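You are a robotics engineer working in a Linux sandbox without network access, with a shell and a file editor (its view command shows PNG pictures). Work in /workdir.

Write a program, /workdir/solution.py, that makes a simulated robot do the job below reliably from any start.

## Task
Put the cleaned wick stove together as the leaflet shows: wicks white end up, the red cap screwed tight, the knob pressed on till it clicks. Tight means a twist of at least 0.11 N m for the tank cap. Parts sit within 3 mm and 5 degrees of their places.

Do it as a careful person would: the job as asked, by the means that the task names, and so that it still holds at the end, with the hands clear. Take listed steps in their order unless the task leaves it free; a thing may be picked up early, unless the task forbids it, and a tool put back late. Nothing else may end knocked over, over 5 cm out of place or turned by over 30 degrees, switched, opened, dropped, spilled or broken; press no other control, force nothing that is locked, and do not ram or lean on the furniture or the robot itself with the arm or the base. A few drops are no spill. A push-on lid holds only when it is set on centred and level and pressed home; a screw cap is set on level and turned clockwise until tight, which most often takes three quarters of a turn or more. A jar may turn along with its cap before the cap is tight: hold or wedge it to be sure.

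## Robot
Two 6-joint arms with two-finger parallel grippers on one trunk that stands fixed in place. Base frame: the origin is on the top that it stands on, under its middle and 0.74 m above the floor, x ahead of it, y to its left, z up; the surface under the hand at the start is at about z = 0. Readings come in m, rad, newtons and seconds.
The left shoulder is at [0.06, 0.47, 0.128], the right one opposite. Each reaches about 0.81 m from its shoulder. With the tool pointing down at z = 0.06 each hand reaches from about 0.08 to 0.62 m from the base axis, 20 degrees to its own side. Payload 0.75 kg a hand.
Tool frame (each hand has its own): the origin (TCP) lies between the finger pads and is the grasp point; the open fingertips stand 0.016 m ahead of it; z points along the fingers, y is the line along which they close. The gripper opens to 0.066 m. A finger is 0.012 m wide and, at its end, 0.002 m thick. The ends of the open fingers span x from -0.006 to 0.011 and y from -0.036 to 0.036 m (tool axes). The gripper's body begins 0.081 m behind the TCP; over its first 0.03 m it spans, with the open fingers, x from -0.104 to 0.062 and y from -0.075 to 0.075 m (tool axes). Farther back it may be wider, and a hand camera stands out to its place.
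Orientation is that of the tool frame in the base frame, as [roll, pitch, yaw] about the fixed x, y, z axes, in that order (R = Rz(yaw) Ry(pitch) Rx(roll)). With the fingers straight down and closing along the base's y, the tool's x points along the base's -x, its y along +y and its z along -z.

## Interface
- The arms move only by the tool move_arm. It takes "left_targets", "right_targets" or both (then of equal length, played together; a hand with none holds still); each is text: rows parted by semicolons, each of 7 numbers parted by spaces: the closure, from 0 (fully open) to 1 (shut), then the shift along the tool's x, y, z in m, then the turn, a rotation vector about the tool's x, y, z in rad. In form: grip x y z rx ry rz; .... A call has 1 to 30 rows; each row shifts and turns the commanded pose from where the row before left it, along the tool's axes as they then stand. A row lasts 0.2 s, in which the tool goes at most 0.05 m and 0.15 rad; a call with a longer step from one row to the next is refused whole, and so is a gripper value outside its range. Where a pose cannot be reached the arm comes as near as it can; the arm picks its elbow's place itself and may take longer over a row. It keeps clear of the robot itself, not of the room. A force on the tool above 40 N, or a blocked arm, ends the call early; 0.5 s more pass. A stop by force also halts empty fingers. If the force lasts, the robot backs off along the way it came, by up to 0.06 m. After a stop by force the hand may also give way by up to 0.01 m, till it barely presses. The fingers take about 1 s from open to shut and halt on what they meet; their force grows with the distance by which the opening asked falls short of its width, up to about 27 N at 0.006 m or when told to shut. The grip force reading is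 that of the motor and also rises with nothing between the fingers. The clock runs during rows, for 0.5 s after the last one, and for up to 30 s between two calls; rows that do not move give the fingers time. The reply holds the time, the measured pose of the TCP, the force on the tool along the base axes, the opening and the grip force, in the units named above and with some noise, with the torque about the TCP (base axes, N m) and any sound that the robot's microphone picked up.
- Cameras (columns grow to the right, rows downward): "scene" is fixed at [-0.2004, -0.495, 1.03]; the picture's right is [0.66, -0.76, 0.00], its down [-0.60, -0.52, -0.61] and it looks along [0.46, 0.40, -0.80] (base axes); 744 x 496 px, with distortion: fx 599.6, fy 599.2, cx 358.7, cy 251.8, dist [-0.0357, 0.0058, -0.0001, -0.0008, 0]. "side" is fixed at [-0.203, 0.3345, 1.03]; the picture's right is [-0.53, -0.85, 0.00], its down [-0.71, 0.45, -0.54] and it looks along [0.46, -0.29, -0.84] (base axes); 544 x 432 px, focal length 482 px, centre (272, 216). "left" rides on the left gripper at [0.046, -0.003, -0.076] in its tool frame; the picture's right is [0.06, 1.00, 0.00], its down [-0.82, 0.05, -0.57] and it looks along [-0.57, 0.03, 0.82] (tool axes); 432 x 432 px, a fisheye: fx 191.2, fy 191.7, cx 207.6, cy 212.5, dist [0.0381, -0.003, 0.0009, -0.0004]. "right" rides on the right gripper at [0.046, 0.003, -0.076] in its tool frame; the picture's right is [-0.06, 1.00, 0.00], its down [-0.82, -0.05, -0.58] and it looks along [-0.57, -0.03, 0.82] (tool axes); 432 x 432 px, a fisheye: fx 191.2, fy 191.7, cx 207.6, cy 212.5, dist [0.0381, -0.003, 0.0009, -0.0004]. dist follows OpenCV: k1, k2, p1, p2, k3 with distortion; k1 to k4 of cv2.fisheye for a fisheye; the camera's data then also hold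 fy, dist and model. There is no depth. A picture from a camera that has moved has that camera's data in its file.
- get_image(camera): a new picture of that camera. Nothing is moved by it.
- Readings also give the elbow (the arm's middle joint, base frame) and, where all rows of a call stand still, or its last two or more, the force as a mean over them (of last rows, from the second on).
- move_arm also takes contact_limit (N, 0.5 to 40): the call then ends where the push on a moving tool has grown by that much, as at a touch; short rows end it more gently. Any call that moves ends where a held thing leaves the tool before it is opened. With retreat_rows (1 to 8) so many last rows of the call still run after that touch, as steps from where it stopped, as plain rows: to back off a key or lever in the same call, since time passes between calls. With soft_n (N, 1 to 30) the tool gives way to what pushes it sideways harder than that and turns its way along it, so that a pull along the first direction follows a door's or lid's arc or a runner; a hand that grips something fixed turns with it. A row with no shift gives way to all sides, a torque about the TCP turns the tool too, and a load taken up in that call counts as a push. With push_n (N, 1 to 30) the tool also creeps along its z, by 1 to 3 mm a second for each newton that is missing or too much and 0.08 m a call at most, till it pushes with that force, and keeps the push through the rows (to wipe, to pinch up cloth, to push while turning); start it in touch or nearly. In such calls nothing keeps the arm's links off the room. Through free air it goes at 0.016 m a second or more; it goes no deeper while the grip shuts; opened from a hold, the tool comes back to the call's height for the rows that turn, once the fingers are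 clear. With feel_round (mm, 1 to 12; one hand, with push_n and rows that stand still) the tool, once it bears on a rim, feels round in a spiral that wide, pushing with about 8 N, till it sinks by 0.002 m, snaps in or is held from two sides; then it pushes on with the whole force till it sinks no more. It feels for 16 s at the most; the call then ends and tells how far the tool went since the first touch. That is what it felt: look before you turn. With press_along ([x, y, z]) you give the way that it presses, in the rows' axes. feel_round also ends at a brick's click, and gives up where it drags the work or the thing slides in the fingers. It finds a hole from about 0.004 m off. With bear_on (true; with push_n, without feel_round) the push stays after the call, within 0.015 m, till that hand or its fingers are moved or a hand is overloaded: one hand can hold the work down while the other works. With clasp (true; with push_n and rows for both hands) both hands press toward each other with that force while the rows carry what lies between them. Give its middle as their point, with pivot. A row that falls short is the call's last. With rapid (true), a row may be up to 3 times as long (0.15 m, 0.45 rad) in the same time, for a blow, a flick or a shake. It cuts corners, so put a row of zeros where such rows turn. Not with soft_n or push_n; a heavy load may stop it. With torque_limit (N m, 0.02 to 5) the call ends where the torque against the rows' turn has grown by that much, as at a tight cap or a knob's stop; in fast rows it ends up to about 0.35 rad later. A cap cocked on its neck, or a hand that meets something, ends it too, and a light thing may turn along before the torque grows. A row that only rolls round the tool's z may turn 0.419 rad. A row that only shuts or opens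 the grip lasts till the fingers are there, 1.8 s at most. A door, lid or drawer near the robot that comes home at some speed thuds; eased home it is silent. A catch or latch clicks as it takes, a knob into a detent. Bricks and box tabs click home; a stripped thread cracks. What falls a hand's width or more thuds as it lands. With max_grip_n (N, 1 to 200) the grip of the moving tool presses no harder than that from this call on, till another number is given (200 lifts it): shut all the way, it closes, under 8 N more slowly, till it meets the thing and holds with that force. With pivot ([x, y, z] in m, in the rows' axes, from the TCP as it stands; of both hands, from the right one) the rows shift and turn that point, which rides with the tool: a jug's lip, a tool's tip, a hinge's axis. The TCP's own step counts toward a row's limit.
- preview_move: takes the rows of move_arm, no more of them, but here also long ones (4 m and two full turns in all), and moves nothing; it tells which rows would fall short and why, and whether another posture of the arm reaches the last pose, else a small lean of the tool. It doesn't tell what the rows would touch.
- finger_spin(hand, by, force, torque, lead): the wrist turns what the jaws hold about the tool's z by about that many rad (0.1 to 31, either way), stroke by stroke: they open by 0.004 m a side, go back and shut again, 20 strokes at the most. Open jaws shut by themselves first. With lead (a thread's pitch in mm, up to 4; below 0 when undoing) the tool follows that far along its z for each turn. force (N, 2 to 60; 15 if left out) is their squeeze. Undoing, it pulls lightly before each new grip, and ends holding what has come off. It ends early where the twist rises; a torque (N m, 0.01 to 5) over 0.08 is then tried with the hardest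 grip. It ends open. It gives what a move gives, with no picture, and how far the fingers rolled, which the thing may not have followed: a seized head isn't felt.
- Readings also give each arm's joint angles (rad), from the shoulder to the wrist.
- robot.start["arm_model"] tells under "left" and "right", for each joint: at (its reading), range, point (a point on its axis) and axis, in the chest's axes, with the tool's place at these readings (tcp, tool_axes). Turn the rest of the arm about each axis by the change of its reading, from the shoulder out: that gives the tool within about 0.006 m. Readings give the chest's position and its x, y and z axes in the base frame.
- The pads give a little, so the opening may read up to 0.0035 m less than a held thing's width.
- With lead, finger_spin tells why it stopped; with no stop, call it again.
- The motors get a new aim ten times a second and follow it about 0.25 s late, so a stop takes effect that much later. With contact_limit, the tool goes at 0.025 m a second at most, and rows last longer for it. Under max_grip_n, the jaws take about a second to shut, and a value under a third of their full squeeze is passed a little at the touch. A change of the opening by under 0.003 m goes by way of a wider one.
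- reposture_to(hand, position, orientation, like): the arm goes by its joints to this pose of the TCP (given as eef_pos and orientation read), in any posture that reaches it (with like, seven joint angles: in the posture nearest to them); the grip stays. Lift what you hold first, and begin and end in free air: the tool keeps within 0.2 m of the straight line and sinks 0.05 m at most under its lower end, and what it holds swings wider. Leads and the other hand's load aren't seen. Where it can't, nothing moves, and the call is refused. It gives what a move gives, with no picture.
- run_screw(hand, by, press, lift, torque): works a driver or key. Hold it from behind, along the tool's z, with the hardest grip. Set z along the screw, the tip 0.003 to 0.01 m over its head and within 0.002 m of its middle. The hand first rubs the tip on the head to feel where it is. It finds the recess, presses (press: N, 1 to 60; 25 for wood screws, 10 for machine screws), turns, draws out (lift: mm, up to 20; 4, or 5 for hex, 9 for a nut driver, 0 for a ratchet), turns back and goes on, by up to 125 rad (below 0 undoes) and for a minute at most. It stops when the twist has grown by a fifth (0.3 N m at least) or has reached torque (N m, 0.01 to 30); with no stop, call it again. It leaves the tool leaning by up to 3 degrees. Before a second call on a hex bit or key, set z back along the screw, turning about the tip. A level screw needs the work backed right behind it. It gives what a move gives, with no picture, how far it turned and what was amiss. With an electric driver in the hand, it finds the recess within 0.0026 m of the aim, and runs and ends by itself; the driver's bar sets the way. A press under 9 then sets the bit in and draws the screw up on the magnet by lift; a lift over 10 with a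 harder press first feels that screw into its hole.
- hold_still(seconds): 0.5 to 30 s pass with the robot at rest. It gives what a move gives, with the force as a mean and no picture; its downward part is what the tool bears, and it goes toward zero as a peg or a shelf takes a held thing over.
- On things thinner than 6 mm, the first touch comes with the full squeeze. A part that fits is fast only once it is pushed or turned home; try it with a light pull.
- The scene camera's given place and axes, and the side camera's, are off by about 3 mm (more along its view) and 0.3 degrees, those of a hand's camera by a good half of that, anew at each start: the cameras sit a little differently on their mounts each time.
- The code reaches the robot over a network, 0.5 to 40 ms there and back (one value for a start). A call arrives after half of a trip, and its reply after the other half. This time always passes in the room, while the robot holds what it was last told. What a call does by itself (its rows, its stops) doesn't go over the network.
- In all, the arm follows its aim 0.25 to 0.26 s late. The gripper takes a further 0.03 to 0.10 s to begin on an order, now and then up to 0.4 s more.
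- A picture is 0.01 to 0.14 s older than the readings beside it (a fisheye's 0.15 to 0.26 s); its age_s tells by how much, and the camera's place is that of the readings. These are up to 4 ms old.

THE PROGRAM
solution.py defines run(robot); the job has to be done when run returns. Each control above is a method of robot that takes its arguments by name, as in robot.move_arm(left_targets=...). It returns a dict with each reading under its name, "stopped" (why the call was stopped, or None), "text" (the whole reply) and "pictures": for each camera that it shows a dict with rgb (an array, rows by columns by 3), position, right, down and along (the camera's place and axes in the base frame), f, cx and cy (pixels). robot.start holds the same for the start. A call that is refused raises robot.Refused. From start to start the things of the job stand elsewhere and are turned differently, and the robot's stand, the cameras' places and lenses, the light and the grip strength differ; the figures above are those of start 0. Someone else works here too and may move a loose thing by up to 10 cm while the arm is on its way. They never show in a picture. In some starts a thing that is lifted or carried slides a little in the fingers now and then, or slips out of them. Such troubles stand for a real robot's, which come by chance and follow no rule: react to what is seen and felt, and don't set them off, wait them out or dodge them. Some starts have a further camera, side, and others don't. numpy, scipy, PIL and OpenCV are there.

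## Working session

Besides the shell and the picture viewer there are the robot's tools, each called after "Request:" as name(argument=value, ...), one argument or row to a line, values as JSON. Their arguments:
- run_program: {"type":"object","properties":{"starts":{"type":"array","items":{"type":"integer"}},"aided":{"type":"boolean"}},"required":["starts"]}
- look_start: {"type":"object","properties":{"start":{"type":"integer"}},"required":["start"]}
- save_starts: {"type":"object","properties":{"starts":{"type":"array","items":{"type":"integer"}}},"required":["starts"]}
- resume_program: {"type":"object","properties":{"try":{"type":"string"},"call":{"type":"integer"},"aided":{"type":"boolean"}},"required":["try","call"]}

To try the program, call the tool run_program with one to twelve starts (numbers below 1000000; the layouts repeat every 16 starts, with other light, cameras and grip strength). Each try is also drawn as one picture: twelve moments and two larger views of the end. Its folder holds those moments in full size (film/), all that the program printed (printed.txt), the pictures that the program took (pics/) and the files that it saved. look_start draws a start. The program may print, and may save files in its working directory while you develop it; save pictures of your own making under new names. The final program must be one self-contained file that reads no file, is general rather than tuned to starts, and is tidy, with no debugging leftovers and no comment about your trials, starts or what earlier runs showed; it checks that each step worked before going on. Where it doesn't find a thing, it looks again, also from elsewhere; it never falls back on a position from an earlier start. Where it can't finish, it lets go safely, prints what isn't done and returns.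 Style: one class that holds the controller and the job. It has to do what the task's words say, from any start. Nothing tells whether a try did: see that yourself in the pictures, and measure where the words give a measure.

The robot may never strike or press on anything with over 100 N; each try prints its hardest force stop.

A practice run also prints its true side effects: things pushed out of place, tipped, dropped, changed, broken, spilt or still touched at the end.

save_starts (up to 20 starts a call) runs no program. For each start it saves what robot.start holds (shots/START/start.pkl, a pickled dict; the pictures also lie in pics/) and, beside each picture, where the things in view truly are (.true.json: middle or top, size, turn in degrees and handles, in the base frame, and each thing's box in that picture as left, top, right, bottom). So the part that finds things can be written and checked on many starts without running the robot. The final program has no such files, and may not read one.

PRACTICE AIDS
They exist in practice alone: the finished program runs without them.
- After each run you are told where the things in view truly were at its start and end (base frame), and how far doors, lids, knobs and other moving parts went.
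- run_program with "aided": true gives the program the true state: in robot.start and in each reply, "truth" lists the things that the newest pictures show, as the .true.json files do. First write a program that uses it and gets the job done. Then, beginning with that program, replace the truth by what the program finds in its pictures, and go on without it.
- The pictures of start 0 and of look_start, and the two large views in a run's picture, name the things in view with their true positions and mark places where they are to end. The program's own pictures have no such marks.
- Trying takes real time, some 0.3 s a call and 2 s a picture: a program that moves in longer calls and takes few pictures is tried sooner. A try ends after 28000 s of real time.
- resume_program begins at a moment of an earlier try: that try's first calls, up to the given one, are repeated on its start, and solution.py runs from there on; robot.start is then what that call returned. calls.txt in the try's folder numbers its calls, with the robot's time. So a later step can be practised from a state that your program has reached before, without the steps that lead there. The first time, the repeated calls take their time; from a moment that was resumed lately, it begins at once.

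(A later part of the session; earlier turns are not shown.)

Request:
run_program(
  starts=[6000,6002,6003,6004,6005,6007,6008,6010,6011,6012,6013,6014],
)

```text
start 6000: the program ran to its end; ended at 1136 s after 970 calls; force stops 0; side effects: none; picture: runs/031_start6000/film.png
truly, at the start (base frame, m): fuel strainer middle [0.12, -0.015, 0.009], turned 96.0 degrees; burner ring middle [0.271, -0.459, 0.024], turned -90.0 degrees; stove wick middle [0.258, 0.378, 0.038], turned -94.0 degrees; stove wick middle [0.255, 0.344, 0.038], turned -94.0 degrees; stove wick middle [0.253, 0.309, 0.038], turned -94.0 degrees; stove wick middle [0.251, 0.274, 0.038], turned -94.0 degrees; stove wick middle [0.248, 0.239, 0.038], turned -94.0 degrees; stove wick middle [0.246, 0.204, 0.038], turned -94.0 degrees; stove wick middle [0.244, 0.169, 0.038], turned -94.0 degrees; stove wick middle [0.242, 0.134, 0.038], turned -94.0 degrees; inner sleeve middle [0.319, -0.295, 0.039], turned -90.0 degrees; middle sleeve middle [0.458, -0.481, 0.047], turned -90.0 degrees; outer sleeve middle [0.447, -0.325, 0.054], turned -90.0 degrees; flame spreader middle [0.083, -0.135, 0.014], turned -34.0 degrees; pot stand middle [0.399, 0.246, 0.02], turned -94.0 degrees; tank cap middle [0.197, 0.26, 0.013], turned -94.0 degrees
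truly, at the end (base frame, m): fuel strainer middle [0.239, -0.115, 0.073], turned 34.0 degrees; burner ring middle [0.336, -0.075, 0.128], turned -44.0 degrees; stove wick middle [0.316, -0.032, 0.114], turned 175.0 degrees; stove wick middle [0.291, -0.059, 0.114], turned -137.0 degrees; stove wick middle [0.352, -0.031, 0.114], turned -99.0 degrees; stove wick middle [0.29, -0.096, 0.114], turned -76.0 degrees; stove wick middle [0.379, -0.058, 0.114], turned -76.0 degrees; stove wick middle [0.318, -0.121, 0.114], turned -80.0 degrees; stove wick middle [0.38, -0.094, 0.114], turned -65.0 degrees; stove wick middle [0.354, -0.12, 0.114], turned -66.0 degrees; inner sleeve middle [0.336, -0.075, 0.147], turned -58.0 degrees; middle sleeve middle [0.336, -0.075, 0.155], turned -63.0 degrees; outer sleeve middle [0.336, -0.076, 0.162], turned -45.0 degrees; flame spreader middle [0.336, -0.074, 0.188], turned -32.0 degrees; pot stand middle [0.33, -0.084, 0.216], turned 151.0 degrees; tank cap middle [0.238, -0.115, 0.08], turned -168.0 degrees
Trying again: the spreader is not where it was.
The stove is put together.

start 6002: the program ran to its end; ended at 1102 s after 940 calls; force stops 0; side effects: none; picture: runs/031_start6002/film.png
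truly, at the start (base frame, m): fuel strainer middle [0.226, 0.37, 0.013], turned -164.0 degrees; burner ring middle [0.239, -0.475, 0.024], turned -87.0 degrees; stove wick middle [0.263, 0.367, 0.038], turned -90.0 degrees; stove wick middle [0.263, 0.332, 0.038], turned -90.0 degrees; stove wick middle [0.263, 0.297, 0.038], turned -90.0 degrees; stove wick middle [0.263, 0.262, 0.038], turned -90.0 degrees; stove wick middle [0.263, 0.227, 0.038], turned -90.0 degrees; stove wick middle [0.263, 0.192, 0.038], turned -90.0 degrees; stove wick middle [0.263, 0.157, 0.038], turned -90.0 degrees; stove wick middle [0.263, 0.122, 0.038], turned -90.0 degrees; inner sleeve middle [0.278, -0.309, 0.039], turned -87.0 degrees; middle sleeve middle [0.427, -0.487, 0.047], turned -87.0 degrees; outer sleeve middle [0.408, -0.332, 0.054], turned -87.0 degrees; flame spreader middle [0.12, -0.149, 0.014], turned 70.0 degrees; pot stand middle [0.413, 0.245, 0.02], turned -90.0 degrees; tank cap middle [0.21, 0.245, 0.013], turned -90.0 degrees
truly, at the end (base frame, m): fuel strainer middle [0.237, -0.114, 0.073], turned 106.0 degrees; burner ring middle [0.335, -0.075, 0.128], turned -44.0 degrees; stove wick middle [0.316, -0.032, 0.114], turned -179.0 degrees; stove wick middle [0.29, -0.058, 0.114], turned -90.0 degrees; stove wick middle [0.353, -0.032, 0.114], turned -91.0 degrees; stove wick middle [0.29, -0.095, 0.114], turned -72.0 degrees; stove wick middle [0.379, -0.057, 0.114], turned -74.0 degrees; stove wick middle [0.316, -0.121, 0.114], turned -59.0 degrees; stove wick middle [0.379, -0.094, 0.114], turned -59.0 degrees; stove wick middle [0.353, -0.121, 0.114], turned -59.0 degrees; inner sleeve middle [0.336, -0.075, 0.147], turned -57.0 degrees;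 middle sleeve middle [0.336, -0.075, 0.155], turned 51.0 degrees; outer sleeve middle [0.335, -0.076, 0.162], turned -40.0 degrees; flame spreader middle [0.336, -0.074, 0.188], turned 54.0 degrees; pot stand middle [0.344, -0.075, 0.216], turned -89.0 degrees; tank cap middle [0.238, -0.115, 0.08], turned -149.0 degrees
Trying again: the middle slipped out of the fingers.
The stove is put together.

start 6003: the program ran to its end; ended at 1111 s after 945 calls; force stops 0; side effects: none; picture: runs/031_start6003/film.png
truly, at the start (base frame, m): fuel strainer middle [0.135, 0.236, 0.009], turned -169.0 degrees; burner ring middle [0.246, -0.493, 0.024], turned -94.0 degrees; stove wick middle [0.263, 0.367, 0.038], turned -90.0 degrees; stove wick middle [0.263, 0.332, 0.038], turned -90.0 degrees; stove wick middle [0.263, 0.297, 0.038], turned -90.0 degrees; stove wick middle [0.263, 0.262, 0.038], turned -90.0 degrees; stove wick middle [0.263, 0.227, 0.038], turned -90.0 degrees; stove wick middle [0.263, 0.192, 0.038], turned -90.0 degrees; stove wick middle [0.263, 0.157, 0.038], turned -90.0 degrees; stove wick middle [0.263, 0.122, 0.038], turned -90.0 degrees; inner sleeve middle [0.305, -0.333, 0.039], turned -94.0 degrees; middle sleeve middle [0.431, -0.528, 0.047], turned -94.0 degrees; outer sleeve middle [0.431, -0.372, 0.054], turned -94.0 degrees; flame spreader middle [0.137, -0.161, 0.014], turned -46.0 degrees; pot stand middle [0.413, 0.245, 0.02], turned -90.0 degrees; tank cap middle [0.21, 0.245, 0.013], turned -90.0 degrees
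truly, at the end (base frame, m): fuel strainer middle [0.237, -0.114, 0.073], turned -176.0 degrees; burner ring middle [0.336, -0.075, 0.128], turned -45.0 degrees; stove wick middle [0.316, -0.032, 0.114], turned -170.0 degrees; stove wick middle [0.29, -0.058, 0.114], turned -135.0 degrees; stove wick middle [0.353, -0.031, 0.114], turned -89.0 degrees; stove wick middle [0.291, -0.095, 0.114], turned -75.0 degrees; stove wick middle [0.379, -0.057, 0.114], turned -74.0 degrees; stove wick middle [0.316, -0.121, 0.114], turned -60.0 degrees; stove wick middle [0.379, -0.094, 0.114], turned -74.0 degrees; stove wick middle [0.354, -0.12, 0.114], turned -59.0 degrees; inner sleeve middle [0.336, -0.075, 0.147], turned -63.0 degrees; middle sleeve middle [0.336, -0.075, 0.155], turned -64.0 degrees; outer sleeve middle [0.335, -0.076, 0.162], turned -49.0 degrees; flame spreader middle [0.336, -0.075, 0.188], turned -61.0 degrees; pot stand middle [0.344, -0.075, 0.216], turned -89.0 degrees; tank cap middle [0.238, -0.114, 0.08], turned -150.0 degrees
The stove is put together.

start 6004: the program ran to its end; ended at 1132 s after 947 calls; force stops 0; side effects: none; picture: runs/031_start6004/film.png
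truly, at the start (base frame, m): fuel strainer middle [0.305, 0.418, 0.009], turned -130.0 degrees; burner ring middle [0.251, -0.485, 0.024], turned -94.0 degrees; stove wick middle [0.263, 0.367, 0.038], turned -90.0 degrees; stove wick middle [0.263, 0.332, 0.038], turned -90.0 degrees; stove wick middle [0.263, 0.297, 0.038], turned -90.0 degrees; stove wick middle [0.263, 0.262, 0.038], turned -90.0 degrees; stove wick middle [0.263, 0.227, 0.038], turned -90.0 degrees; stove wick middle [0.263, 0.192, 0.038], turned -90.0 degrees; stove wick middle [0.263, 0.157, 0.038], turned -90.0 degrees; stove wick middle [0.263, 0.122, 0.038], turned -90.0 degrees; inner sleeve middle [0.122, -0.088, 0.035], turned -165.0 degrees; middle sleeve middle [0.436, -0.521, 0.047], turned -94.0 degrees; outer sleeve middle [0.436, -0.364, 0.054], turned -94.0 degrees; flame spreader middle [0.219, -0.319, 0.018], turned -94.0 degrees; pot stand middle [0.413, 0.245, 0.02], turned -90.0 degrees; tank cap middle [0.21, 0.245, 0.013], turned -90.0 degrees
truly, at the end (base frame, m): fuel strainer middle [0.238, -0.114, 0.073], turned -142.0 degrees; burner ring middle [0.336, -0.075, 0.128], turned 46.0 degrees; stove wick middle [0.316, -0.032, 0.114], turned -179.0 degrees; stove wick middle [0.29, -0.058, 0.114], turned -89.0 degrees; stove wick middle [0.353, -0.032, 0.114], turned -104.0 degrees; stove wick middle [0.291, -0.095, 0.114], turned -89.0 degrees; stove wick middle [0.379, -0.057, 0.114], turned -74.0 degrees; stove wick middle [0.317, -0.121, 0.114], turned -59.0 degrees; stove wick middle [0.379, -0.094, 0.114], turned -59.0 degrees; stove wick middle [0.354, -0.12, 0.114], turned -59.0 degrees; inner sleeve middle [0.336, -0.075, 0.147], turned 76.0 degrees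; middle sleeve middle [0.336, -0.075, 0.155], turned -64.0 degrees; outer sleeve middle [0.336, -0.075, 0.162], turned -49.0 degrees; flame spreader middle [0.335, -0.075, 0.188], turned -82.0 degrees; pot stand middle [0.345, -0.076, 0.216], turned -89.0 degrees; tank cap middle [0.238, -0.114, 0.08], turned -164.0 degrees
Trying again: the ring slipped out of the fingers.
Trying again: the inner is not where it was.
The stove is put together.

start 6005: the program ran to its end; ended at 1098 s after 965 calls; force stops 0; side effects: none; picture: runs/031_start6005/film.png
truly, at the start (base frame, m): fuel strainer middle [0.31, 0.454, 0.009], turned -127.0 degrees; burner ring middle [0.271, -0.459, 0.024], turned -90.0 degrees; stove wick middle [0.263, 0.367, 0.038], turned -90.0 degrees; stove wick middle [0.263, 0.332, 0.038], turned -90.0 degrees; stove wick middle [0.263, 0.297, 0.038], turned -90.0 degrees; stove wick middle [0.263, 0.262, 0.038], turned -90.0 degrees; stove wick middle [0.263, 0.227, 0.038], turned -90.0 degrees; stove wick middle [0.263, 0.192, 0.038], turned -90.0 degrees; stove wick middle [0.263, 0.157, 0.038], turned -90.0 degrees; stove wick middle [0.263, 0.122, 0.038], turned -90.0 degrees; inner sleeve middle [0.135, -0.03, 0.035], turned 135.0 degrees; middle sleeve middle [0.458, -0.481, 0.047], turned -90.0 degrees; outer sleeve middle [0.447, -0.325, 0.054], turned -90.0 degrees; flame spreader middle [0.128, -0.208, 0.014], turned 163.0 degrees; pot stand middle [0.413, 0.245, 0.02], turned -90.0 degrees; tank cap middle [0.21, 0.245, 0.013], turned -90.0 degrees
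truly, at the end (base frame, m): fuel strainer middle [0.238, -0.114, 0.073], turned 142.0 degrees; burner ring middle [0.336, -0.075, 0.128], turned -44.0 degrees; stove wick middle [0.316, -0.031, 0.114], turned 179.0 degrees; stove wick middle [0.29, -0.058, 0.114], turned -90.0 degrees; stove wick middle [0.353, -0.032, 0.114], turned -104.0 degrees; stove wick middle [0.291, -0.095, 0.114], turned -74.0 degrees; stove wick middle [0.378, -0.057, 0.114], turned -75.0 degrees; stove wick middle [0.317, -0.12, 0.114], turned -60.0 degrees; stove wick middle [0.379, -0.094, 0.114], turned -40.0 degrees; stove wick middle [0.353, -0.12, 0.114], turned -83.0 degrees; inner sleeve middle [0.335, -0.074, 0.147], turned 121.0 degrees; middle sleeve middle [0.336, -0.075, 0.155], turned -60.0 degrees; outer sleeve middle [0.336, -0.076, 0.162], turned -44.0 degrees; flame spreader middle [0.336, -0.075, 0.188], turned 149.0 degrees; pot stand middle [0.344, -0.075, 0.216], turned -89.0 degrees; tank cap middle [0.238, -0.114, 0.08], turned -150.0 degrees
The stove is put together.

start 6007: the program ran to its end; ended at 1143 s after 961 calls; force stops 0; side effects: none; picture: runs/031_start6007/film.png
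truly, at the start (base frame, m): fuel strainer middle [0.36, 0.111, 0.013], turned 178.0 degrees; burner ring middle [0.247, -0.466, 0.024], turned 7.0 degrees; stove wick middle [0.244, 0.364, 0.038], turned -87.0 degrees; stove wick middle [0.246, 0.329, 0.038], turned -87.0 degrees; stove wick middle [0.248, 0.294, 0.038], turned -87.0 degrees; stove wick middle [0.25, 0.259, 0.038], turned -87.0 degrees; stove wick middle [0.252, 0.224, 0.038], turned -87.0 degrees; stove wick middle [0.253, 0.189, 0.038], turned -87.0 degrees; stove wick middle [0.255, 0.154, 0.038], turned -87.0 degrees; stove wick middle [0.257, 0.12, 0.038], turned -87.0 degrees; inner sleeve middle [0.106, -0.196, 0.035], turned 86.0 degrees; middle sleeve middle [0.439, -0.502, 0.047], turned -89.0 degrees; outer sleeve middle [0.426, -0.346, 0.054], turned -89.0 degrees; flame spreader middle [0.11, -0.085, 0.014], turned 7.0 degrees; pot stand middle [0.4, 0.25, 0.02], turned -87.0 degrees; tank cap middle [0.198, 0.239, 0.013], turned -87.0 degrees
truly, at the end (base frame, m): fuel strainer middle [0.239, -0.113, 0.073], turned 178.0 degrees; burner ring middle [0.337, -0.075, 0.128], turned 45.0 degrees; stove wick middle [0.317, -0.031, 0.114], turned -176.0 degrees; stove wick middle [0.291, -0.058, 0.114], turned -86.0 degrees; stove wick middle [0.353, -0.032, 0.114], turned -85.0 degrees; stove wick middle [0.292, -0.094, 0.114], turned -86.0 degrees; stove wick middle [0.38, -0.057, 0.114], turned -74.0 degrees; stove wick middle [0.317, -0.12, 0.114], turned -76.0 degrees; stove wick middle [0.38, -0.094, 0.114], turned -73.0 degrees; stove wick middle [0.354, -0.12, 0.114], turned -56.0 degrees; inner sleeve middle [0.336, -0.074, 0.147], turned 71.0 degrees; middle sleeve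 middle [0.336, -0.074, 0.155], turned -60.0 degrees; outer sleeve middle [0.336, -0.075, 0.162], turned -44.0 degrees; flame spreader middle [0.336, -0.073, 0.188], turned -22.0 degrees; pot stand middle [0.345, -0.075, 0.216], turned -89.0 degrees; tank cap middle [0.238, -0.114, 0.08], turned -173.0 degrees
The stove is put together.

start 6008: the program ran to its end; ended at 1084 s after 931 calls; force stops 0; side effects: none; picture: runs/031_start6008/film.png
truly, at the start (base frame, m): fuel strainer middle [0.28, 0.467, 0.009], turned -74.0 degrees; burner ring middle [0.229, -0.433, 0.024], turned 84.0 degrees; stove wick middle [0.263, 0.367, 0.038], turned -90.0 degrees; stove wick middle [0.263, 0.332, 0.038], turned -90.0 degrees; stove wick middle [0.263, 0.297, 0.038], turned -90.0 degrees; stove wick middle [0.263, 0.262, 0.038], turned -90.0 degrees; stove wick middle [0.263, 0.227, 0.038], turned -90.0 degrees; stove wick middle [0.263, 0.192, 0.038], turned -90.0 degrees; stove wick middle [0.263, 0.157, 0.038], turned -90.0 degrees; stove wick middle [0.263, 0.122, 0.038], turned -90.0 degrees; inner sleeve middle [0.291, -0.296, 0.039], turned -95.0 degrees; middle sleeve middle [0.414, -0.493, 0.047], turned -95.0 degrees; outer sleeve middle [0.417, -0.337, 0.054], turned -95.0 degrees; flame spreader middle [0.2, -0.289, 0.018], turned -95.0 degrees; pot stand middle [0.413, 0.245, 0.02], turned -90.0 degrees; tank cap middle [0.21, 0.245, 0.013], turned -90.0 degrees
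truly, at the end (base frame, m): fuel strainer middle [0.239, -0.117, 0.073], turned -163.0 degrees; burner ring middle [0.335, -0.076, 0.128], turned 136.0 degrees; stove wick middle [0.315, -0.033, 0.114], turned -180.0 degrees; stove wick middle [0.29, -0.06, 0.114], turned -89.0 degrees; stove wick middle [0.351, -0.033, 0.114], turned -90.0 degrees; stove wick middle [0.29, -0.096, 0.114], turned -74.0 degrees; stove wick middle [0.379, -0.058, 0.114], turned -74.0 degrees; stove wick middle [0.317, -0.122, 0.114], turned -75.0 degrees; stove wick middle [0.38, -0.095, 0.114], turned -74.0 degrees; stove wick middle [0.353, -0.121, 0.114], turned -58.0 degrees; inner sleeve middle [0.335, -0.077, 0.147], turned -65.0 degrees; middle sleeve middle [0.335, -0.077, 0.155], turned -65.0 degrees; outer sleeve middle [0.336, -0.077, 0.162], turned -50.0 degrees; flame spreader middle [0.335, -0.076, 0.188], turned -80.0 degrees; pot stand middle [0.344, -0.077, 0.216], turned -88.0 degrees; tank cap middle [0.238, -0.117, 0.08], turned -177.0 degrees
The stove is put together.

start 6010: the program ran to its end; ended at 1139 s after 944 calls; force stops 0; side effects: none; picture: runs/031_start6010/film.png
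truly, at the start (base frame, m): fuel strainer middle [0.065, 0.259, 0.009], turned 109.0 degrees; burner ring middle [0.236, -0.465, 0.024], turned -97.0 degrees; stove wick middle [0.263, 0.367, 0.038], turned -90.0 degrees; stove wick middle [0.263, 0.332, 0.038], turned -90.0 degrees; stove wick middle [0.263, 0.297, 0.038], turned -90.0 degrees; stove wick middle [0.263, 0.262, 0.038], turned -90.0 degrees; stove wick middle [0.263, 0.227, 0.038], turned -90.0 degrees; stove wick middle [0.263, 0.192, 0.038], turned -90.0 degrees; stove wick middle [0.263, 0.157, 0.038], turned -90.0 degrees; stove wick middle [0.263, 0.122, 0.038], turned -90.0 degrees; inner sleeve middle [0.258, -0.293, 0.039], turned -78.0 degrees; middle sleeve middle [0.419, -0.51, 0.047], turned -97.0 degrees; outer sleeve middle [0.427, -0.354, 0.054], turned -97.0 degrees; flame spreader middle [0.109, -0.166, 0.014], turned -25.0 degrees; pot stand middle [0.413, 0.245, 0.02], turned -90.0 degrees; tank cap middle [0.225, 0.243, 0.013], turned -84.0 degrees
truly, at the end (base frame, m): fuel strainer middle [0.238, -0.115, 0.073], turned 128.0 degrees; burner ring middle [0.335, -0.076, 0.128], turned -43.0 degrees; stove wick middle [0.316, -0.033, 0.114], turned -178.0 degrees; stove wick middle [0.29, -0.059, 0.114], turned -88.0 degrees; stove wick middle [0.352, -0.032, 0.114], turned -89.0 degrees; stove wick middle [0.291, -0.096, 0.114], turned -89.0 degrees; stove wick middle [0.379, -0.058, 0.114], turned -74.0 degrees; stove wick middle [0.317, -0.122, 0.114], turned -89.0 degrees; stove wick middle [0.379, -0.094, 0.114], turned -58.0 degrees; stove wick middle [0.354, -0.121, 0.114], turned -60.0 degrees; inner sleeve middle [0.335, -0.075, 0.147], turned -61.0 degrees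; middle sleeve middle [0.335, -0.076, 0.155], turned -66.0 degrees; outer sleeve middle [0.335, -0.076, 0.162], turned -50.0 degrees; flame spreader middle [0.335, -0.074, 0.188], turned -38.0 degrees; pot stand middle [0.33, -0.085, 0.216], turned 151.0 degrees; tank cap middle [0.238, -0.116, 0.08], turned -157.0 degrees
Trying again: the strainer is not where it was.
The stove is put together.

start 6011: the program ran to its end; ended at 599 s after 407 calls; force stops 6, the hardest at 50 N; side effects: none; picture: runs/031_start6011/film.png
truly, at the start (base frame, m): fuel strainer middle [0.041, 0.086, 0.009], turned 150.0 degrees; burner ring middle [0.268, -0.454, 0.024], turned -91.0 degrees; stove wick middle [0.263, 0.368, 0.038], turned -90.0 degrees; stove wick middle [0.263, 0.333, 0.038], turned -90.0 degrees; stove wick middle [0.263, 0.298, 0.038], turned -90.0 degrees; stove wick middle [0.263, 0.263, 0.038], turned -90.0 degrees; stove wick middle [0.263, 0.228, 0.038], turned -90.0 degrees; stove wick middle [0.263, 0.193, 0.038], turned -90.0 degrees; stove wick middle [0.263, 0.158, 0.038], turned -90.0 degrees; stove wick middle [0.263, 0.123, 0.038], turned -90.0 degrees; inner sleeve middle [0.043, -0.144, 0.035], turned 168.0 degrees; middle sleeve middle [0.454, -0.478, 0.047], turned -91.0 degrees; outer sleeve middle [0.445, -0.322, 0.054], turned -91.0 degrees; flame spreader middle [0.266, -0.294, 0.018], turned -72.0 degrees; pot stand middle [0.413, 0.245, 0.02], turned -90.0 degrees; tank cap middle [0.21, 0.245, 0.013], turned -90.0 degrees
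truly, at the end (base frame, m): fuel strainer middle [0.238, -0.112, 0.073], turned 136.0 degrees; burner ring middle [0.268, -0.454, 0.024], turned -91.0 degrees; stove wick middle [0.263, 0.367, 0.038], turned -90.0 degrees; stove wick middle [0.263, 0.332, 0.038], turned -90.0 degrees; stove wick middle [0.263, 0.297, 0.038], turned -90.0 degrees; stove wick middle [0.263, 0.262, 0.038], turned -90.0 degrees; stove wick middle [0.263, 0.227, 0.038], turned -90.0 degrees; stove wick middle [0.263, 0.192, 0.038], turned -90.0 degrees; stove wick middle [0.264, 0.157, 0.038], turned -90.0 degrees; stove wick middle [0.264, 0.122, 0.038], turned -90.0 degrees; inner sleeve middle [0.043, -0.144, 0.035], turned 168.0 degrees; middle sleeve middle [0.454, -0.478, 0.047], turned -91.0 degrees; outer sleeve middle [0.445, -0.322, 0.054], turned -91.0 degrees; flame spreader middle [0.266, -0.294, 0.018], turned -72.0 degrees; pot stand middle [0.413, 0.244, 0.02], turned -90.0 degrees; tank cap middle [0.21, 0.244, 0.013], turned -90.0 degrees
Trying again: the left hand does not get to its place.
Trying again: the knob is not where it was.
Trying again: the knob is not where it was.
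Trying again: the knob is not where it was.
Trying again: the knob is not where it was.
Trying again: the knob is not where it was.
Trying again: the knob is not where it was.
Trying again: the knob is not where it was.
Stopped because the knob could not be seated. Not done: knob, cap, ring, wick, inner, spreader, middle, outer, stand.

start 6012: the program ran to its end; ended at 1137 s after 948 calls; force stops 0; side effects: none; picture: runs/031_start6012/film.png
truly, at the start (base frame, m): fuel strainer middle [0.025, 0.319, 0.009], turned 90.0 degrees; burner ring middle [0.242, -0.5, 0.024], turned -89.0 degrees; stove wick middle [0.263, 0.367, 0.038], turned -90.0 degrees; stove wick middle [0.263, 0.332, 0.038], turned -90.0 degrees; stove wick middle [0.263, 0.297, 0.038], turned -90.0 degrees; stove wick middle [0.263, 0.262, 0.038], turned -90.0 degrees; stove wick middle [0.263, 0.227, 0.038], turned -90.0 degrees; stove wick middle [0.263, 0.192, 0.038], turned -90.0 degrees; stove wick middle [0.263, 0.157, 0.038], turned -90.0 degrees; stove wick middle [0.263, 0.122, 0.038], turned -90.0 degrees; inner sleeve middle [0.287, -0.335, 0.039], turned -89.0 degrees; middle sleeve middle [0.429, -0.519, 0.047], turned -89.0 degrees; outer sleeve middle [0.415, -0.363, 0.054], turned -89.0 degrees; flame spreader middle [0.195, -0.337, 0.018], turned -89.0 degrees; pot stand middle [0.413, 0.245, 0.02], turned -90.0 degrees; tank cap middle [0.21, 0.245, 0.013], turned -90.0 degrees
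truly, at the end (base frame, m): fuel strainer middle [0.238, -0.116, 0.073], turned -14.0 degrees; burner ring middle [0.336, -0.076, 0.128], turned -44.0 degrees; stove wick middle [0.315, -0.033, 0.114], turned 158.0 degrees; stove wick middle [0.29, -0.059, 0.114], turned -90.0 degrees; stove wick middle [0.352, -0.032, 0.114], turned -90.0 degrees; stove wick middle [0.291, -0.096, 0.114], turned -90.0 degrees; stove wick middle [0.378, -0.058, 0.114], turned -73.0 degrees; stove wick middle [0.317, -0.121, 0.114], turned -59.0 degrees; stove wick middle [0.379, -0.094, 0.114], turned -74.0 degrees; stove wick middle [0.354, -0.12, 0.114], turned -64.0 degrees; inner sleeve middle [0.335, -0.075, 0.147], turned -58.0 degrees; middle sleeve middle [0.336, -0.075, 0.155], turned -59.0 degrees; outer sleeve middle [0.335, -0.076, 0.162], turned -42.0 degrees; flame spreader middle [0.334, -0.074, 0.188], turned 48.0 degrees; pot stand middle [0.344, -0.076, 0.216], turned -89.0 degrees; tank cap middle [0.238, -0.116, 0.08], turned -164.0 degrees
Trying again: the spreader is not where it was.
The stove is put together.

start 6013: the program ran to its end; ended at 1073 s after 937 calls; force stops 0; side effects: none; picture: runs/031_start6013/film.png
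truly, at the start (base frame, m): fuel strainer middle [0.132, 0.321, 0.009], turned -49.0 degrees; burner ring middle [0.241, -0.48, 0.024], turned -85.0 degrees; stove wick middle [0.263, 0.368, 0.038], turned -90.0 degrees; stove wick middle [0.263, 0.333, 0.038], turned -90.0 degrees; stove wick middle [0.263, 0.298, 0.038], turned -90.0 degrees; stove wick middle [0.263, 0.263, 0.038], turned -90.0 degrees; stove wick middle [0.263, 0.228, 0.038], turned -90.0 degrees; stove wick middle [0.263, 0.193, 0.038], turned -90.0 degrees; stove wick middle [0.263, 0.158, 0.038], turned -90.0 degrees; stove wick middle [0.263, 0.123, 0.038], turned -90.0 degrees; inner sleeve middle [0.124, -0.118, 0.035], turned 86.0 degrees; middle sleeve middle [0.429, -0.486, 0.047], turned -85.0 degrees; outer sleeve middle [0.405, -0.332, 0.054], turned -85.0 degrees; flame spreader middle [0.25, -0.326, 0.018], turned 143.0 degrees; pot stand middle [0.413, 0.245, 0.02], turned -90.0 degrees; tank cap middle [0.21, 0.245, 0.013], turned -90.0 degrees
truly, at the end (base frame, m): fuel strainer middle [0.239, -0.117, 0.073], turned -177.0 degrees; burner ring middle [0.335, -0.076, 0.128], turned -44.0 degrees; stove wick middle [0.315, -0.034, 0.114], turned -177.0 degrees; stove wick middle [0.289, -0.06, 0.114], turned -89.0 degrees; stove wick middle [0.352, -0.033, 0.114], turned -88.0 degrees; stove wick middle [0.29, -0.097, 0.114], turned -89.0 degrees; stove wick middle [0.378, -0.059, 0.114], turned -73.0 degrees; stove wick middle [0.317, -0.122, 0.114], turned -73.0 degrees; stove wick middle [0.379, -0.095, 0.114], turned -58.0 degrees; inner sleeve middle [0.336, -0.077, 0.147], turned 72.0 degrees; middle sleeve middle [0.336, -0.076, 0.155], turned -23.0 degrees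; outer sleeve middle [0.336, -0.077, 0.162], turned -39.0 degrees; flame spreader middle [0.337, -0.077, 0.188], turned 174.0 degrees; pot stand middle [0.344, -0.076, 0.216], turned -89.0 degrees; tank cap middle [0.238, -0.117, 0.08], turned -178.0 degrees; wick knob middle [0.236, -0.043, 0.091], turned -178.0 degrees
The stove is put together.

start 6014: the program ran to its end; ended at 139 s after 67 calls; force stops 0; side effects: none; picture: runs/031_start6014/film.png
truly, at the start (base frame, m): fuel strainer middle [0.204, 0.449, 0.009], turned -26.0 degrees; burner ring middle [0.271, -0.459, 0.024], turned -90.0 degrees; stove wick middle [0.263, 0.368, 0.038], turned -90.0 degrees; stove wick middle [0.263, 0.333, 0.038], turned -90.0 degrees; stove wick middle [0.263, 0.298, 0.038], turned -90.0 degrees; stove wick middle [0.263, 0.263, 0.038], turned -90.0 degrees; stove wick middle [0.263, 0.228, 0.038], turned -90.0 degrees; stove wick middle [0.263, 0.193, 0.038], turned -90.0 degrees; stove wick middle [0.263, 0.158, 0.038], turned -90.0 degrees; stove wick middle [0.263, 0.123, 0.038], turned -90.0 degrees; inner sleeve middle [0.251, -0.32, 0.039], turned 96.0 degrees; middle sleeve middle [0.458, -0.481, 0.047], turned -90.0 degrees; outer sleeve middle [0.447, -0.325, 0.054], turned -90.0 degrees; flame spreader middle [0.093, -0.196, 0.014], turned 153.0 degrees; pot stand middle [0.413, 0.245, 0.02], turned -90.0 degrees; tank cap middle [0.21, 0.245, 0.013], turned -90.0 degrees
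truly, at the end (base frame, m): fuel strainer middle [0.138, 0.504, 0.009], turned -27.0 degrees; burner ring middle [0.271, -0.459, 0.024], turned -90.0 degrees; stove wick middle [0.263, 0.368, 0.038], turned -90.0 degrees; stove wick middle [0.263, 0.333, 0.038], turned -90.0 degrees; stove wick middle [0.263, 0.298, 0.038], turned -90.0 degrees; stove wick middle [0.263, 0.263, 0.038], turned -90.0 degrees; stove wick middle [0.263, 0.228, 0.038], turned -90.0 degrees; stove wick middle [0.263, 0.193, 0.038], turned -90.0 degrees; stove wick middle [0.263, 0.158, 0.038], turned -90.0 degrees; stove wick middle [0.263, 0.123, 0.038], turned -90.0 degrees; inner sleeve middle [0.251, -0.32, 0.039], turned 96.0 degrees; middle sleeve middle [0.458, -0.481, 0.047], turned -90.0 degrees; outer sleeve middle [0.447, -0.325, 0.054], turned -90.0 degrees; flame spreader middle [0.093, -0.196, 0.014], turned 153.0 degrees; pot stand middle [0.413, 0.245, 0.02], turned -90.0 degrees; tank cap middle [0.21, 0.245, 0.013], turned -90.0 degrees
Trying again: the strainer is not where it was.
Stopped because the strainer is out of reach. Not done: strainer, knob, cap, ring, wick, inner, spreader, middle, outer, stand.
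```

```bash
cd /workdir; python3 - <<'E'
import glob,os,cv2,numpy as np
for r in ('6011','6014'):
    fs=sorted(glob.glob(f'runs/031_start{r}/pics/*.png'),key=lambda f:int(os.path.basename(f).split('_')[0]))
    print(' '.join(os.path.basename(f)[:5] for f in fs))
E
awk '{printf "%s%s", ($1%20==0?" "$1:""), substr($4,1,1)}' runs/031_start6011/calls.txt; cat dev/mont.py
```

```text
000_s 000_l 000_r 000_s 005_r 009_r 013_r 018_l 022_l 026_l 030_l 033_l 037_l 041_l 044_l 049_r 052_r 056_r 059_r 063_r 068_l 074_l 080_l 082_r 086_r 088_l 096_l 098_r 108_l 112_l 114_r 119_l 125_l 130_l 133_r 141_r 143_l 146_l 148_r 161_l 165_l 178_l 193_l 196_l 202_l 216_l 219_l 225_l 239_l 243_l 247_l 262_l 265_l 272_l 287_l 290_l 295_l 310_l 321_l 324_l 327_l 332_l 337_l 344_l 347_l 350_l 355_l 360_l 364_l 367_l 371_l 377_l 380_l 383_l 388_l 393_l 396_l 399_l 404_l 409_l 412_l 416_l 420_l 425_l 429_l 432_l 436_l 442_l 445_l 448_l
000_s 000_l 000_r 000_s 005_r 009_r 013_r 018_l 022_l 026_l 030_l 033_l 037_l 040_l 044_l 049_r 052_r 056_r 059_r 063_r 068_l 074_l 078_l 081_l
mmhgmhgmhgmmhgmhgmh 20gmhgmhgmhgmhgmhgmmhg 40mhgmhgmhgmhgmmhgmrmh 60grmmhghgmhghgmrrrrhg 80hgrrrrrrmhgmmhghgmmh 100gmrrmhgmmhgmhgmmmmhg 120hgmhghgrrrrrrrrrmhgm 140mhgmrrrrrrrrrhgrrrrr 160rrrrrmrhgmhgmrrhgrrr 180rrrrrrrmrhgmhgmrrhgr 200rrrrrrrrrmrhgmhgmrhg 220rrrrrrrrrrmrhgmhgmrr 240rrhgrrrrrrrrrrmrhgmh 260gmrrhgrrrrrrrrrrmrhg 280mmrmmmmmhgmhgmhgmmhg 300mrmhgmmmmhgmhgmhgmmh 320gmmmhgmhgmhgmmhgmmmh 340gmhgmhgmmhgmmmhgmhgm 360hgmmhgmmmhgmhgmhgmmh 380gmmmhgmhgmhgmmhgmmmh 400gmhgmhgmimport sys,cv2,numpy as np,glob
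# mont.py out dir scale cols rot names...
out,d,k,cols,rot=sys.argv[1:6]; k=float(k); cols=int(cols)
ims=[]
for n in sys.argv[6:]:
    box=None
    if ':' in n: n,b=n.split(':'); box=list(map(int,b.split(',')))
    f=sorted(glob.glob(f'{d}/pics/{n}*.png'))[0]
    im=cv2.imread(f)
    if box: im=im[box[1]:box[3],box[0]:box[2]]
    im=cv2.resize(im,None,fx=k,fy=k,interpolation=cv2.INTER_CUBIC)
    if 'r' in rot: im=im[::-1,::-1].copy()
    if 'g' in rot: im=(255*(im/255.)**.6).astype(np.uint8)
    cv2.putText(im,n,(4,14),0,.5,(0,255,255)); ims.append(im)
H=max(i.shape[0] for i in ims); W=max(i.shape[1] for i in ims)
ims=[np.pad(i,((0,H-i.shape[0]),(0,W-i.shape[1]),(0,0))) for i in ims]
while len(ims)%cols: ims.append(0*ims[0])
cv2.imwrite(out,np.vstack([np.hstack(ims[i:i+cols]) for i in range(0,len(ims),cols)]))
```

View /workdir/runs/031_start6011/film.png

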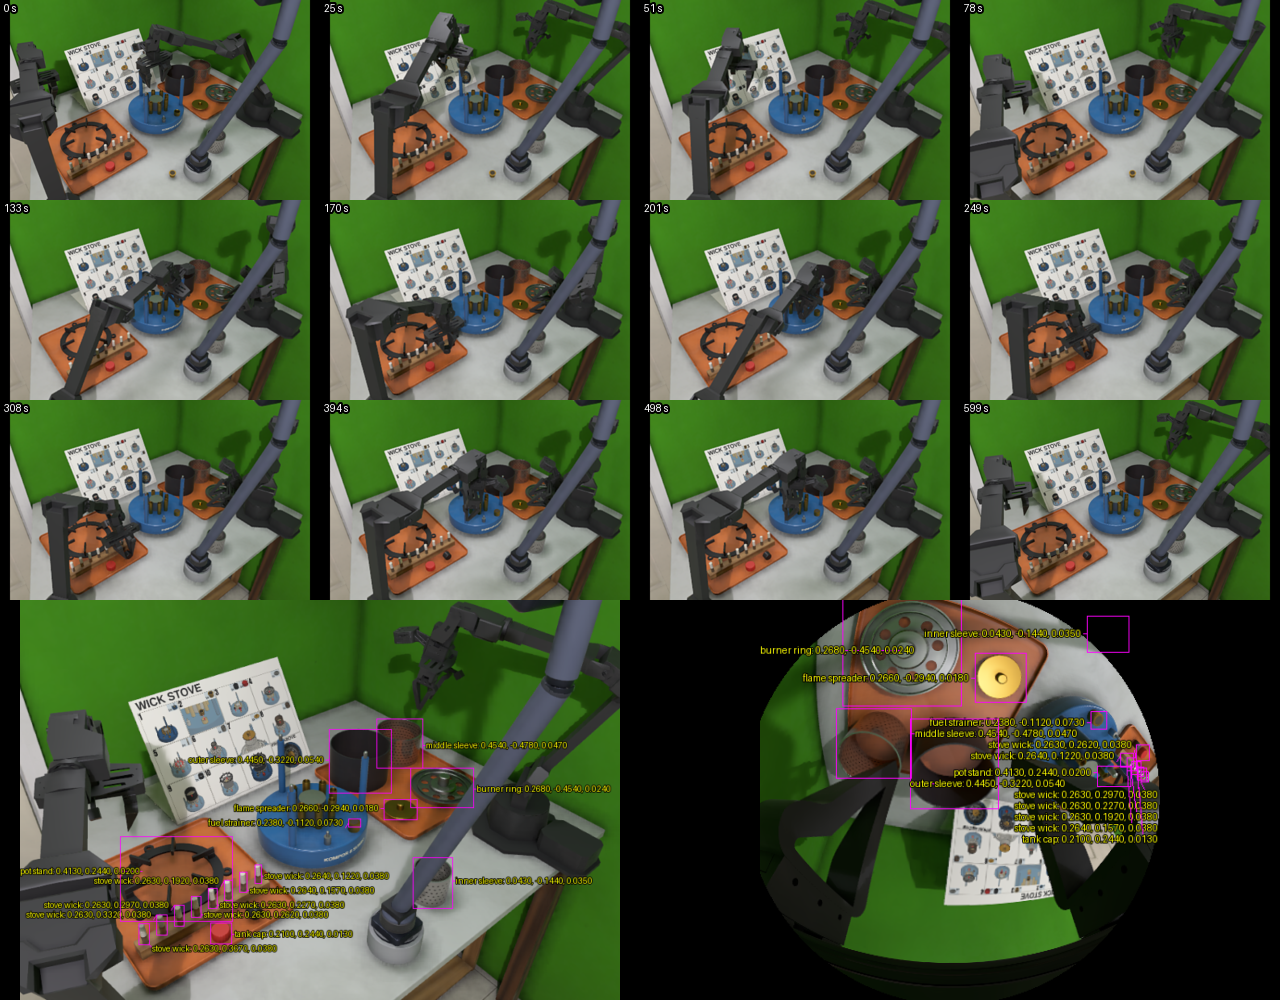

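View /workdir/runs/031_start6014/film.png

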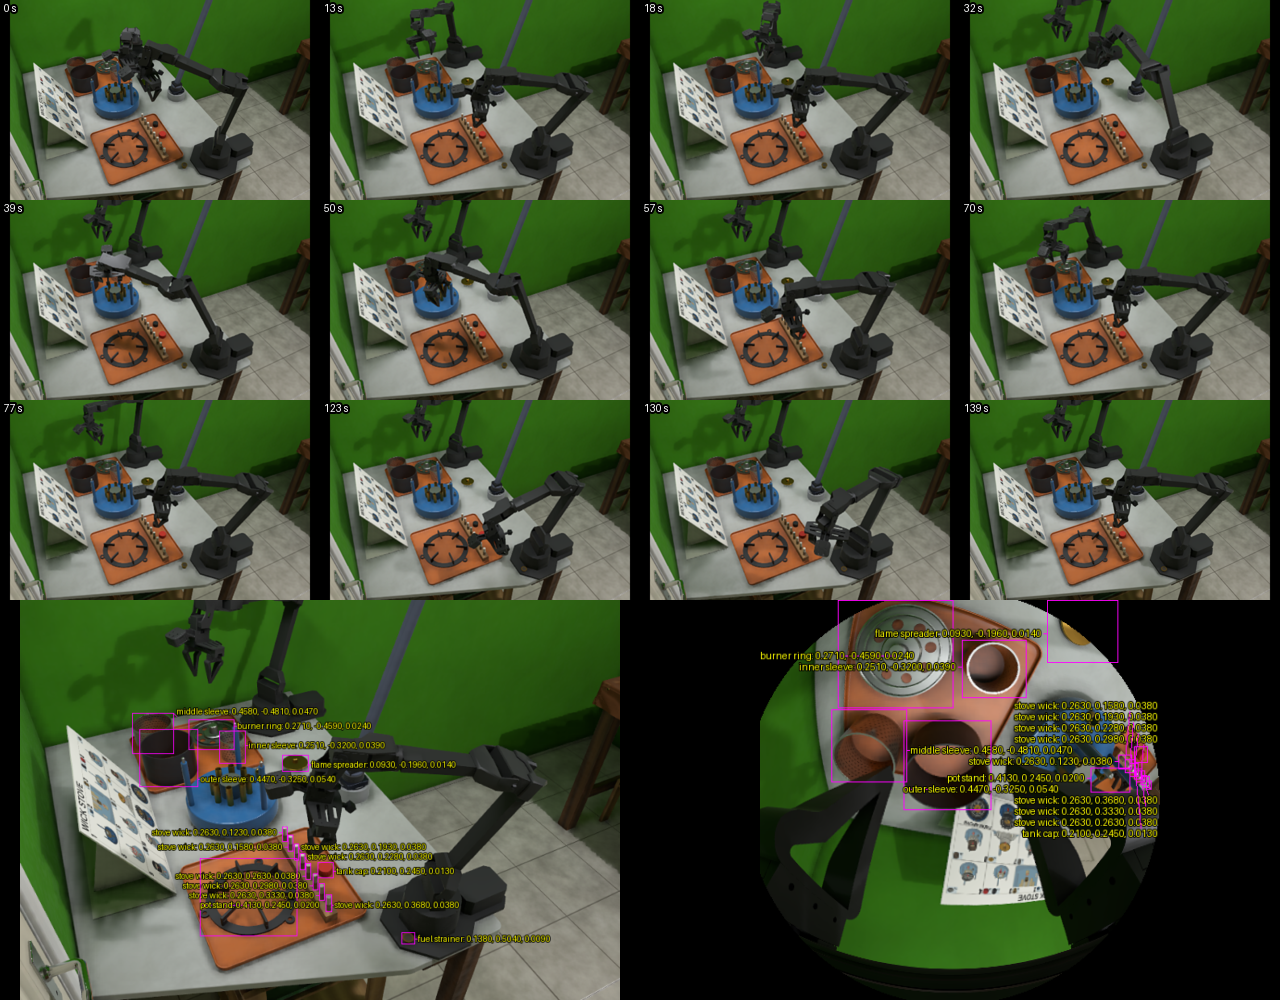

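```bash
cd /workdir && python3 dev/mont.py v/s6011.png runs/031_start6011 1.1 5 g $(for n in 119 125 130 143 146 148 161 165 178 193 196 216 310 321 337; do echo $n:70,40,350,320; done); sed -n 120,162p runs/031_start6011/calls.txt | tr '\n' ';'
```

```text
120 191.3 s hold_still;121 191.3 s get_image;122 192.4 s move_arm;123 193.4 s hold_still;124 193.4 s get_image;125 194.6 s hold_still;126 194.6 s get_image;127 196.3 s reposture_to;128 197.0 s reposture_to;129 197.7 s reposture_to;130 198.4 s reposture_to;131 199.2 s reposture_to;132 199.9 s reposture_to;133 200.7 s reposture_to;134 201.4 s reposture_to;135 202.2 s reposture_to;136 202.9 s move_arm;137 203.9 s hold_still;138 203.9 s get_image;139 205.3 s move_arm;140 210.2 s move_arm;141 211.2 s hold_still;142 211.2 s get_image;143 212.6 s move_arm;144 213.4 s reposture_to;145 214.1 s reposture_to;146 214.9 s reposture_to;147 215.6 s reposture_to;148 216.3 s reposture_to;149 217.1 s reposture_to;150 217.8 s reposture_to;151 218.6 s reposture_to;152 219.3 s reposture_to;153 220.3 s hold_still;154 220.3 s get_image;155 221.2 s reposture_to;156 221.9 s reposture_to;157 222.6 s reposture_to;158 223.4 s reposture_to;159 224.1 s reposture_to;160 224.8 s reposture_to;161 225.6 s reposture_to;162 226.3 s reposture_to;
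```

View /workdir/v/s6011.png

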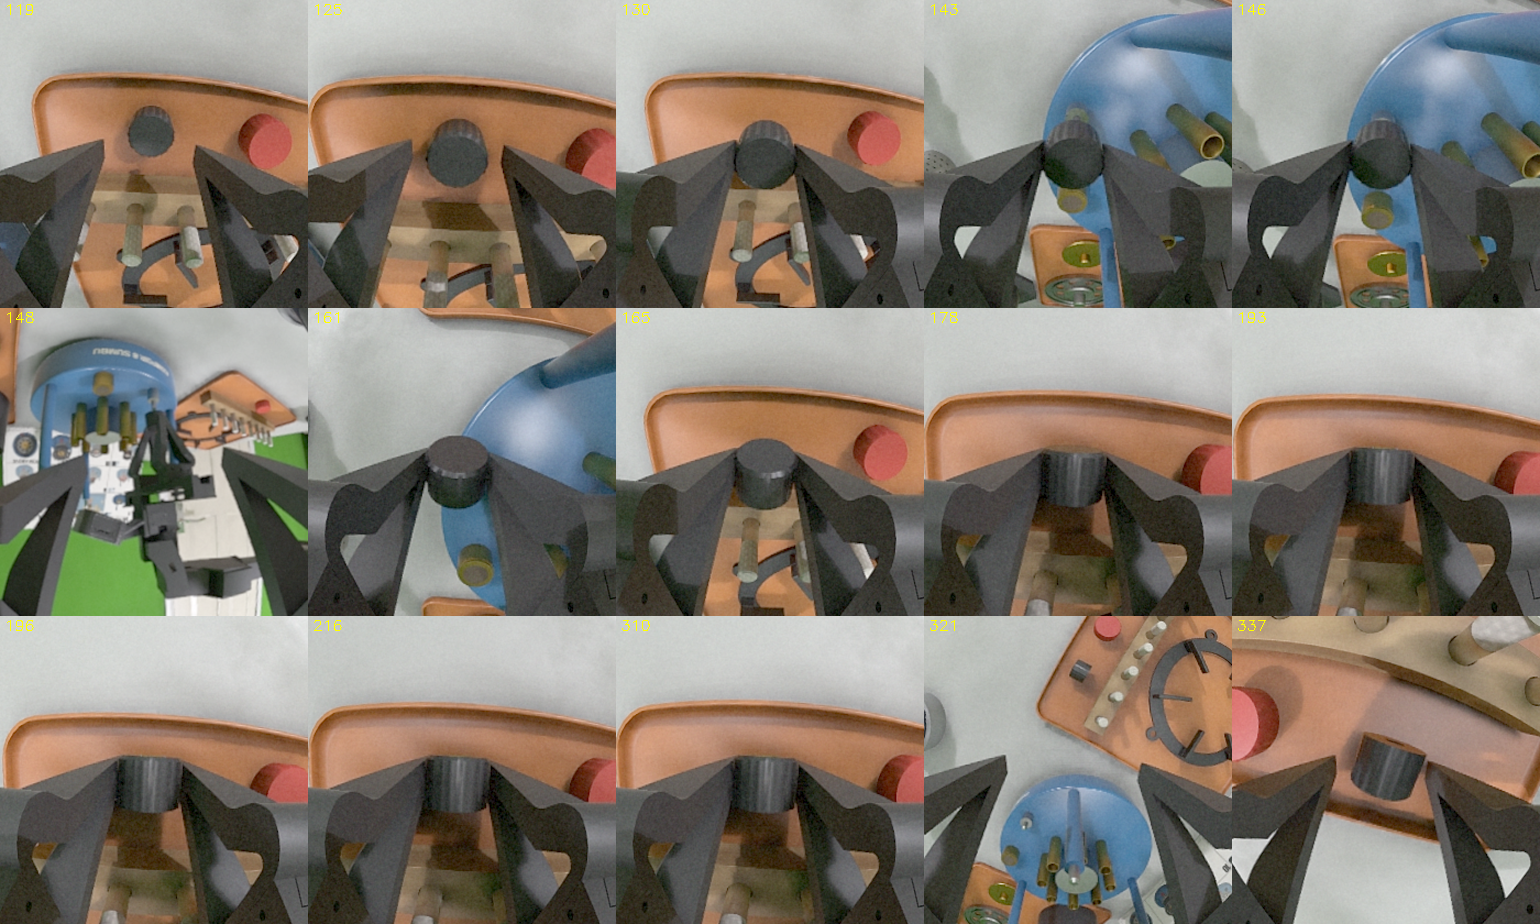

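Request:
save_starts(
  starts=[6011,6014],
)

```text
shots/6011: start.pkl, pics/000_scene.true.json, pics/000_right.true.json, pics/000_left.true.json, pics/000_side.true.json
shots/6014: start.pkl, pics/000_scene.true.json, pics/000_right.true.json, pics/000_left.true.json, pics/000_side.true.json
```

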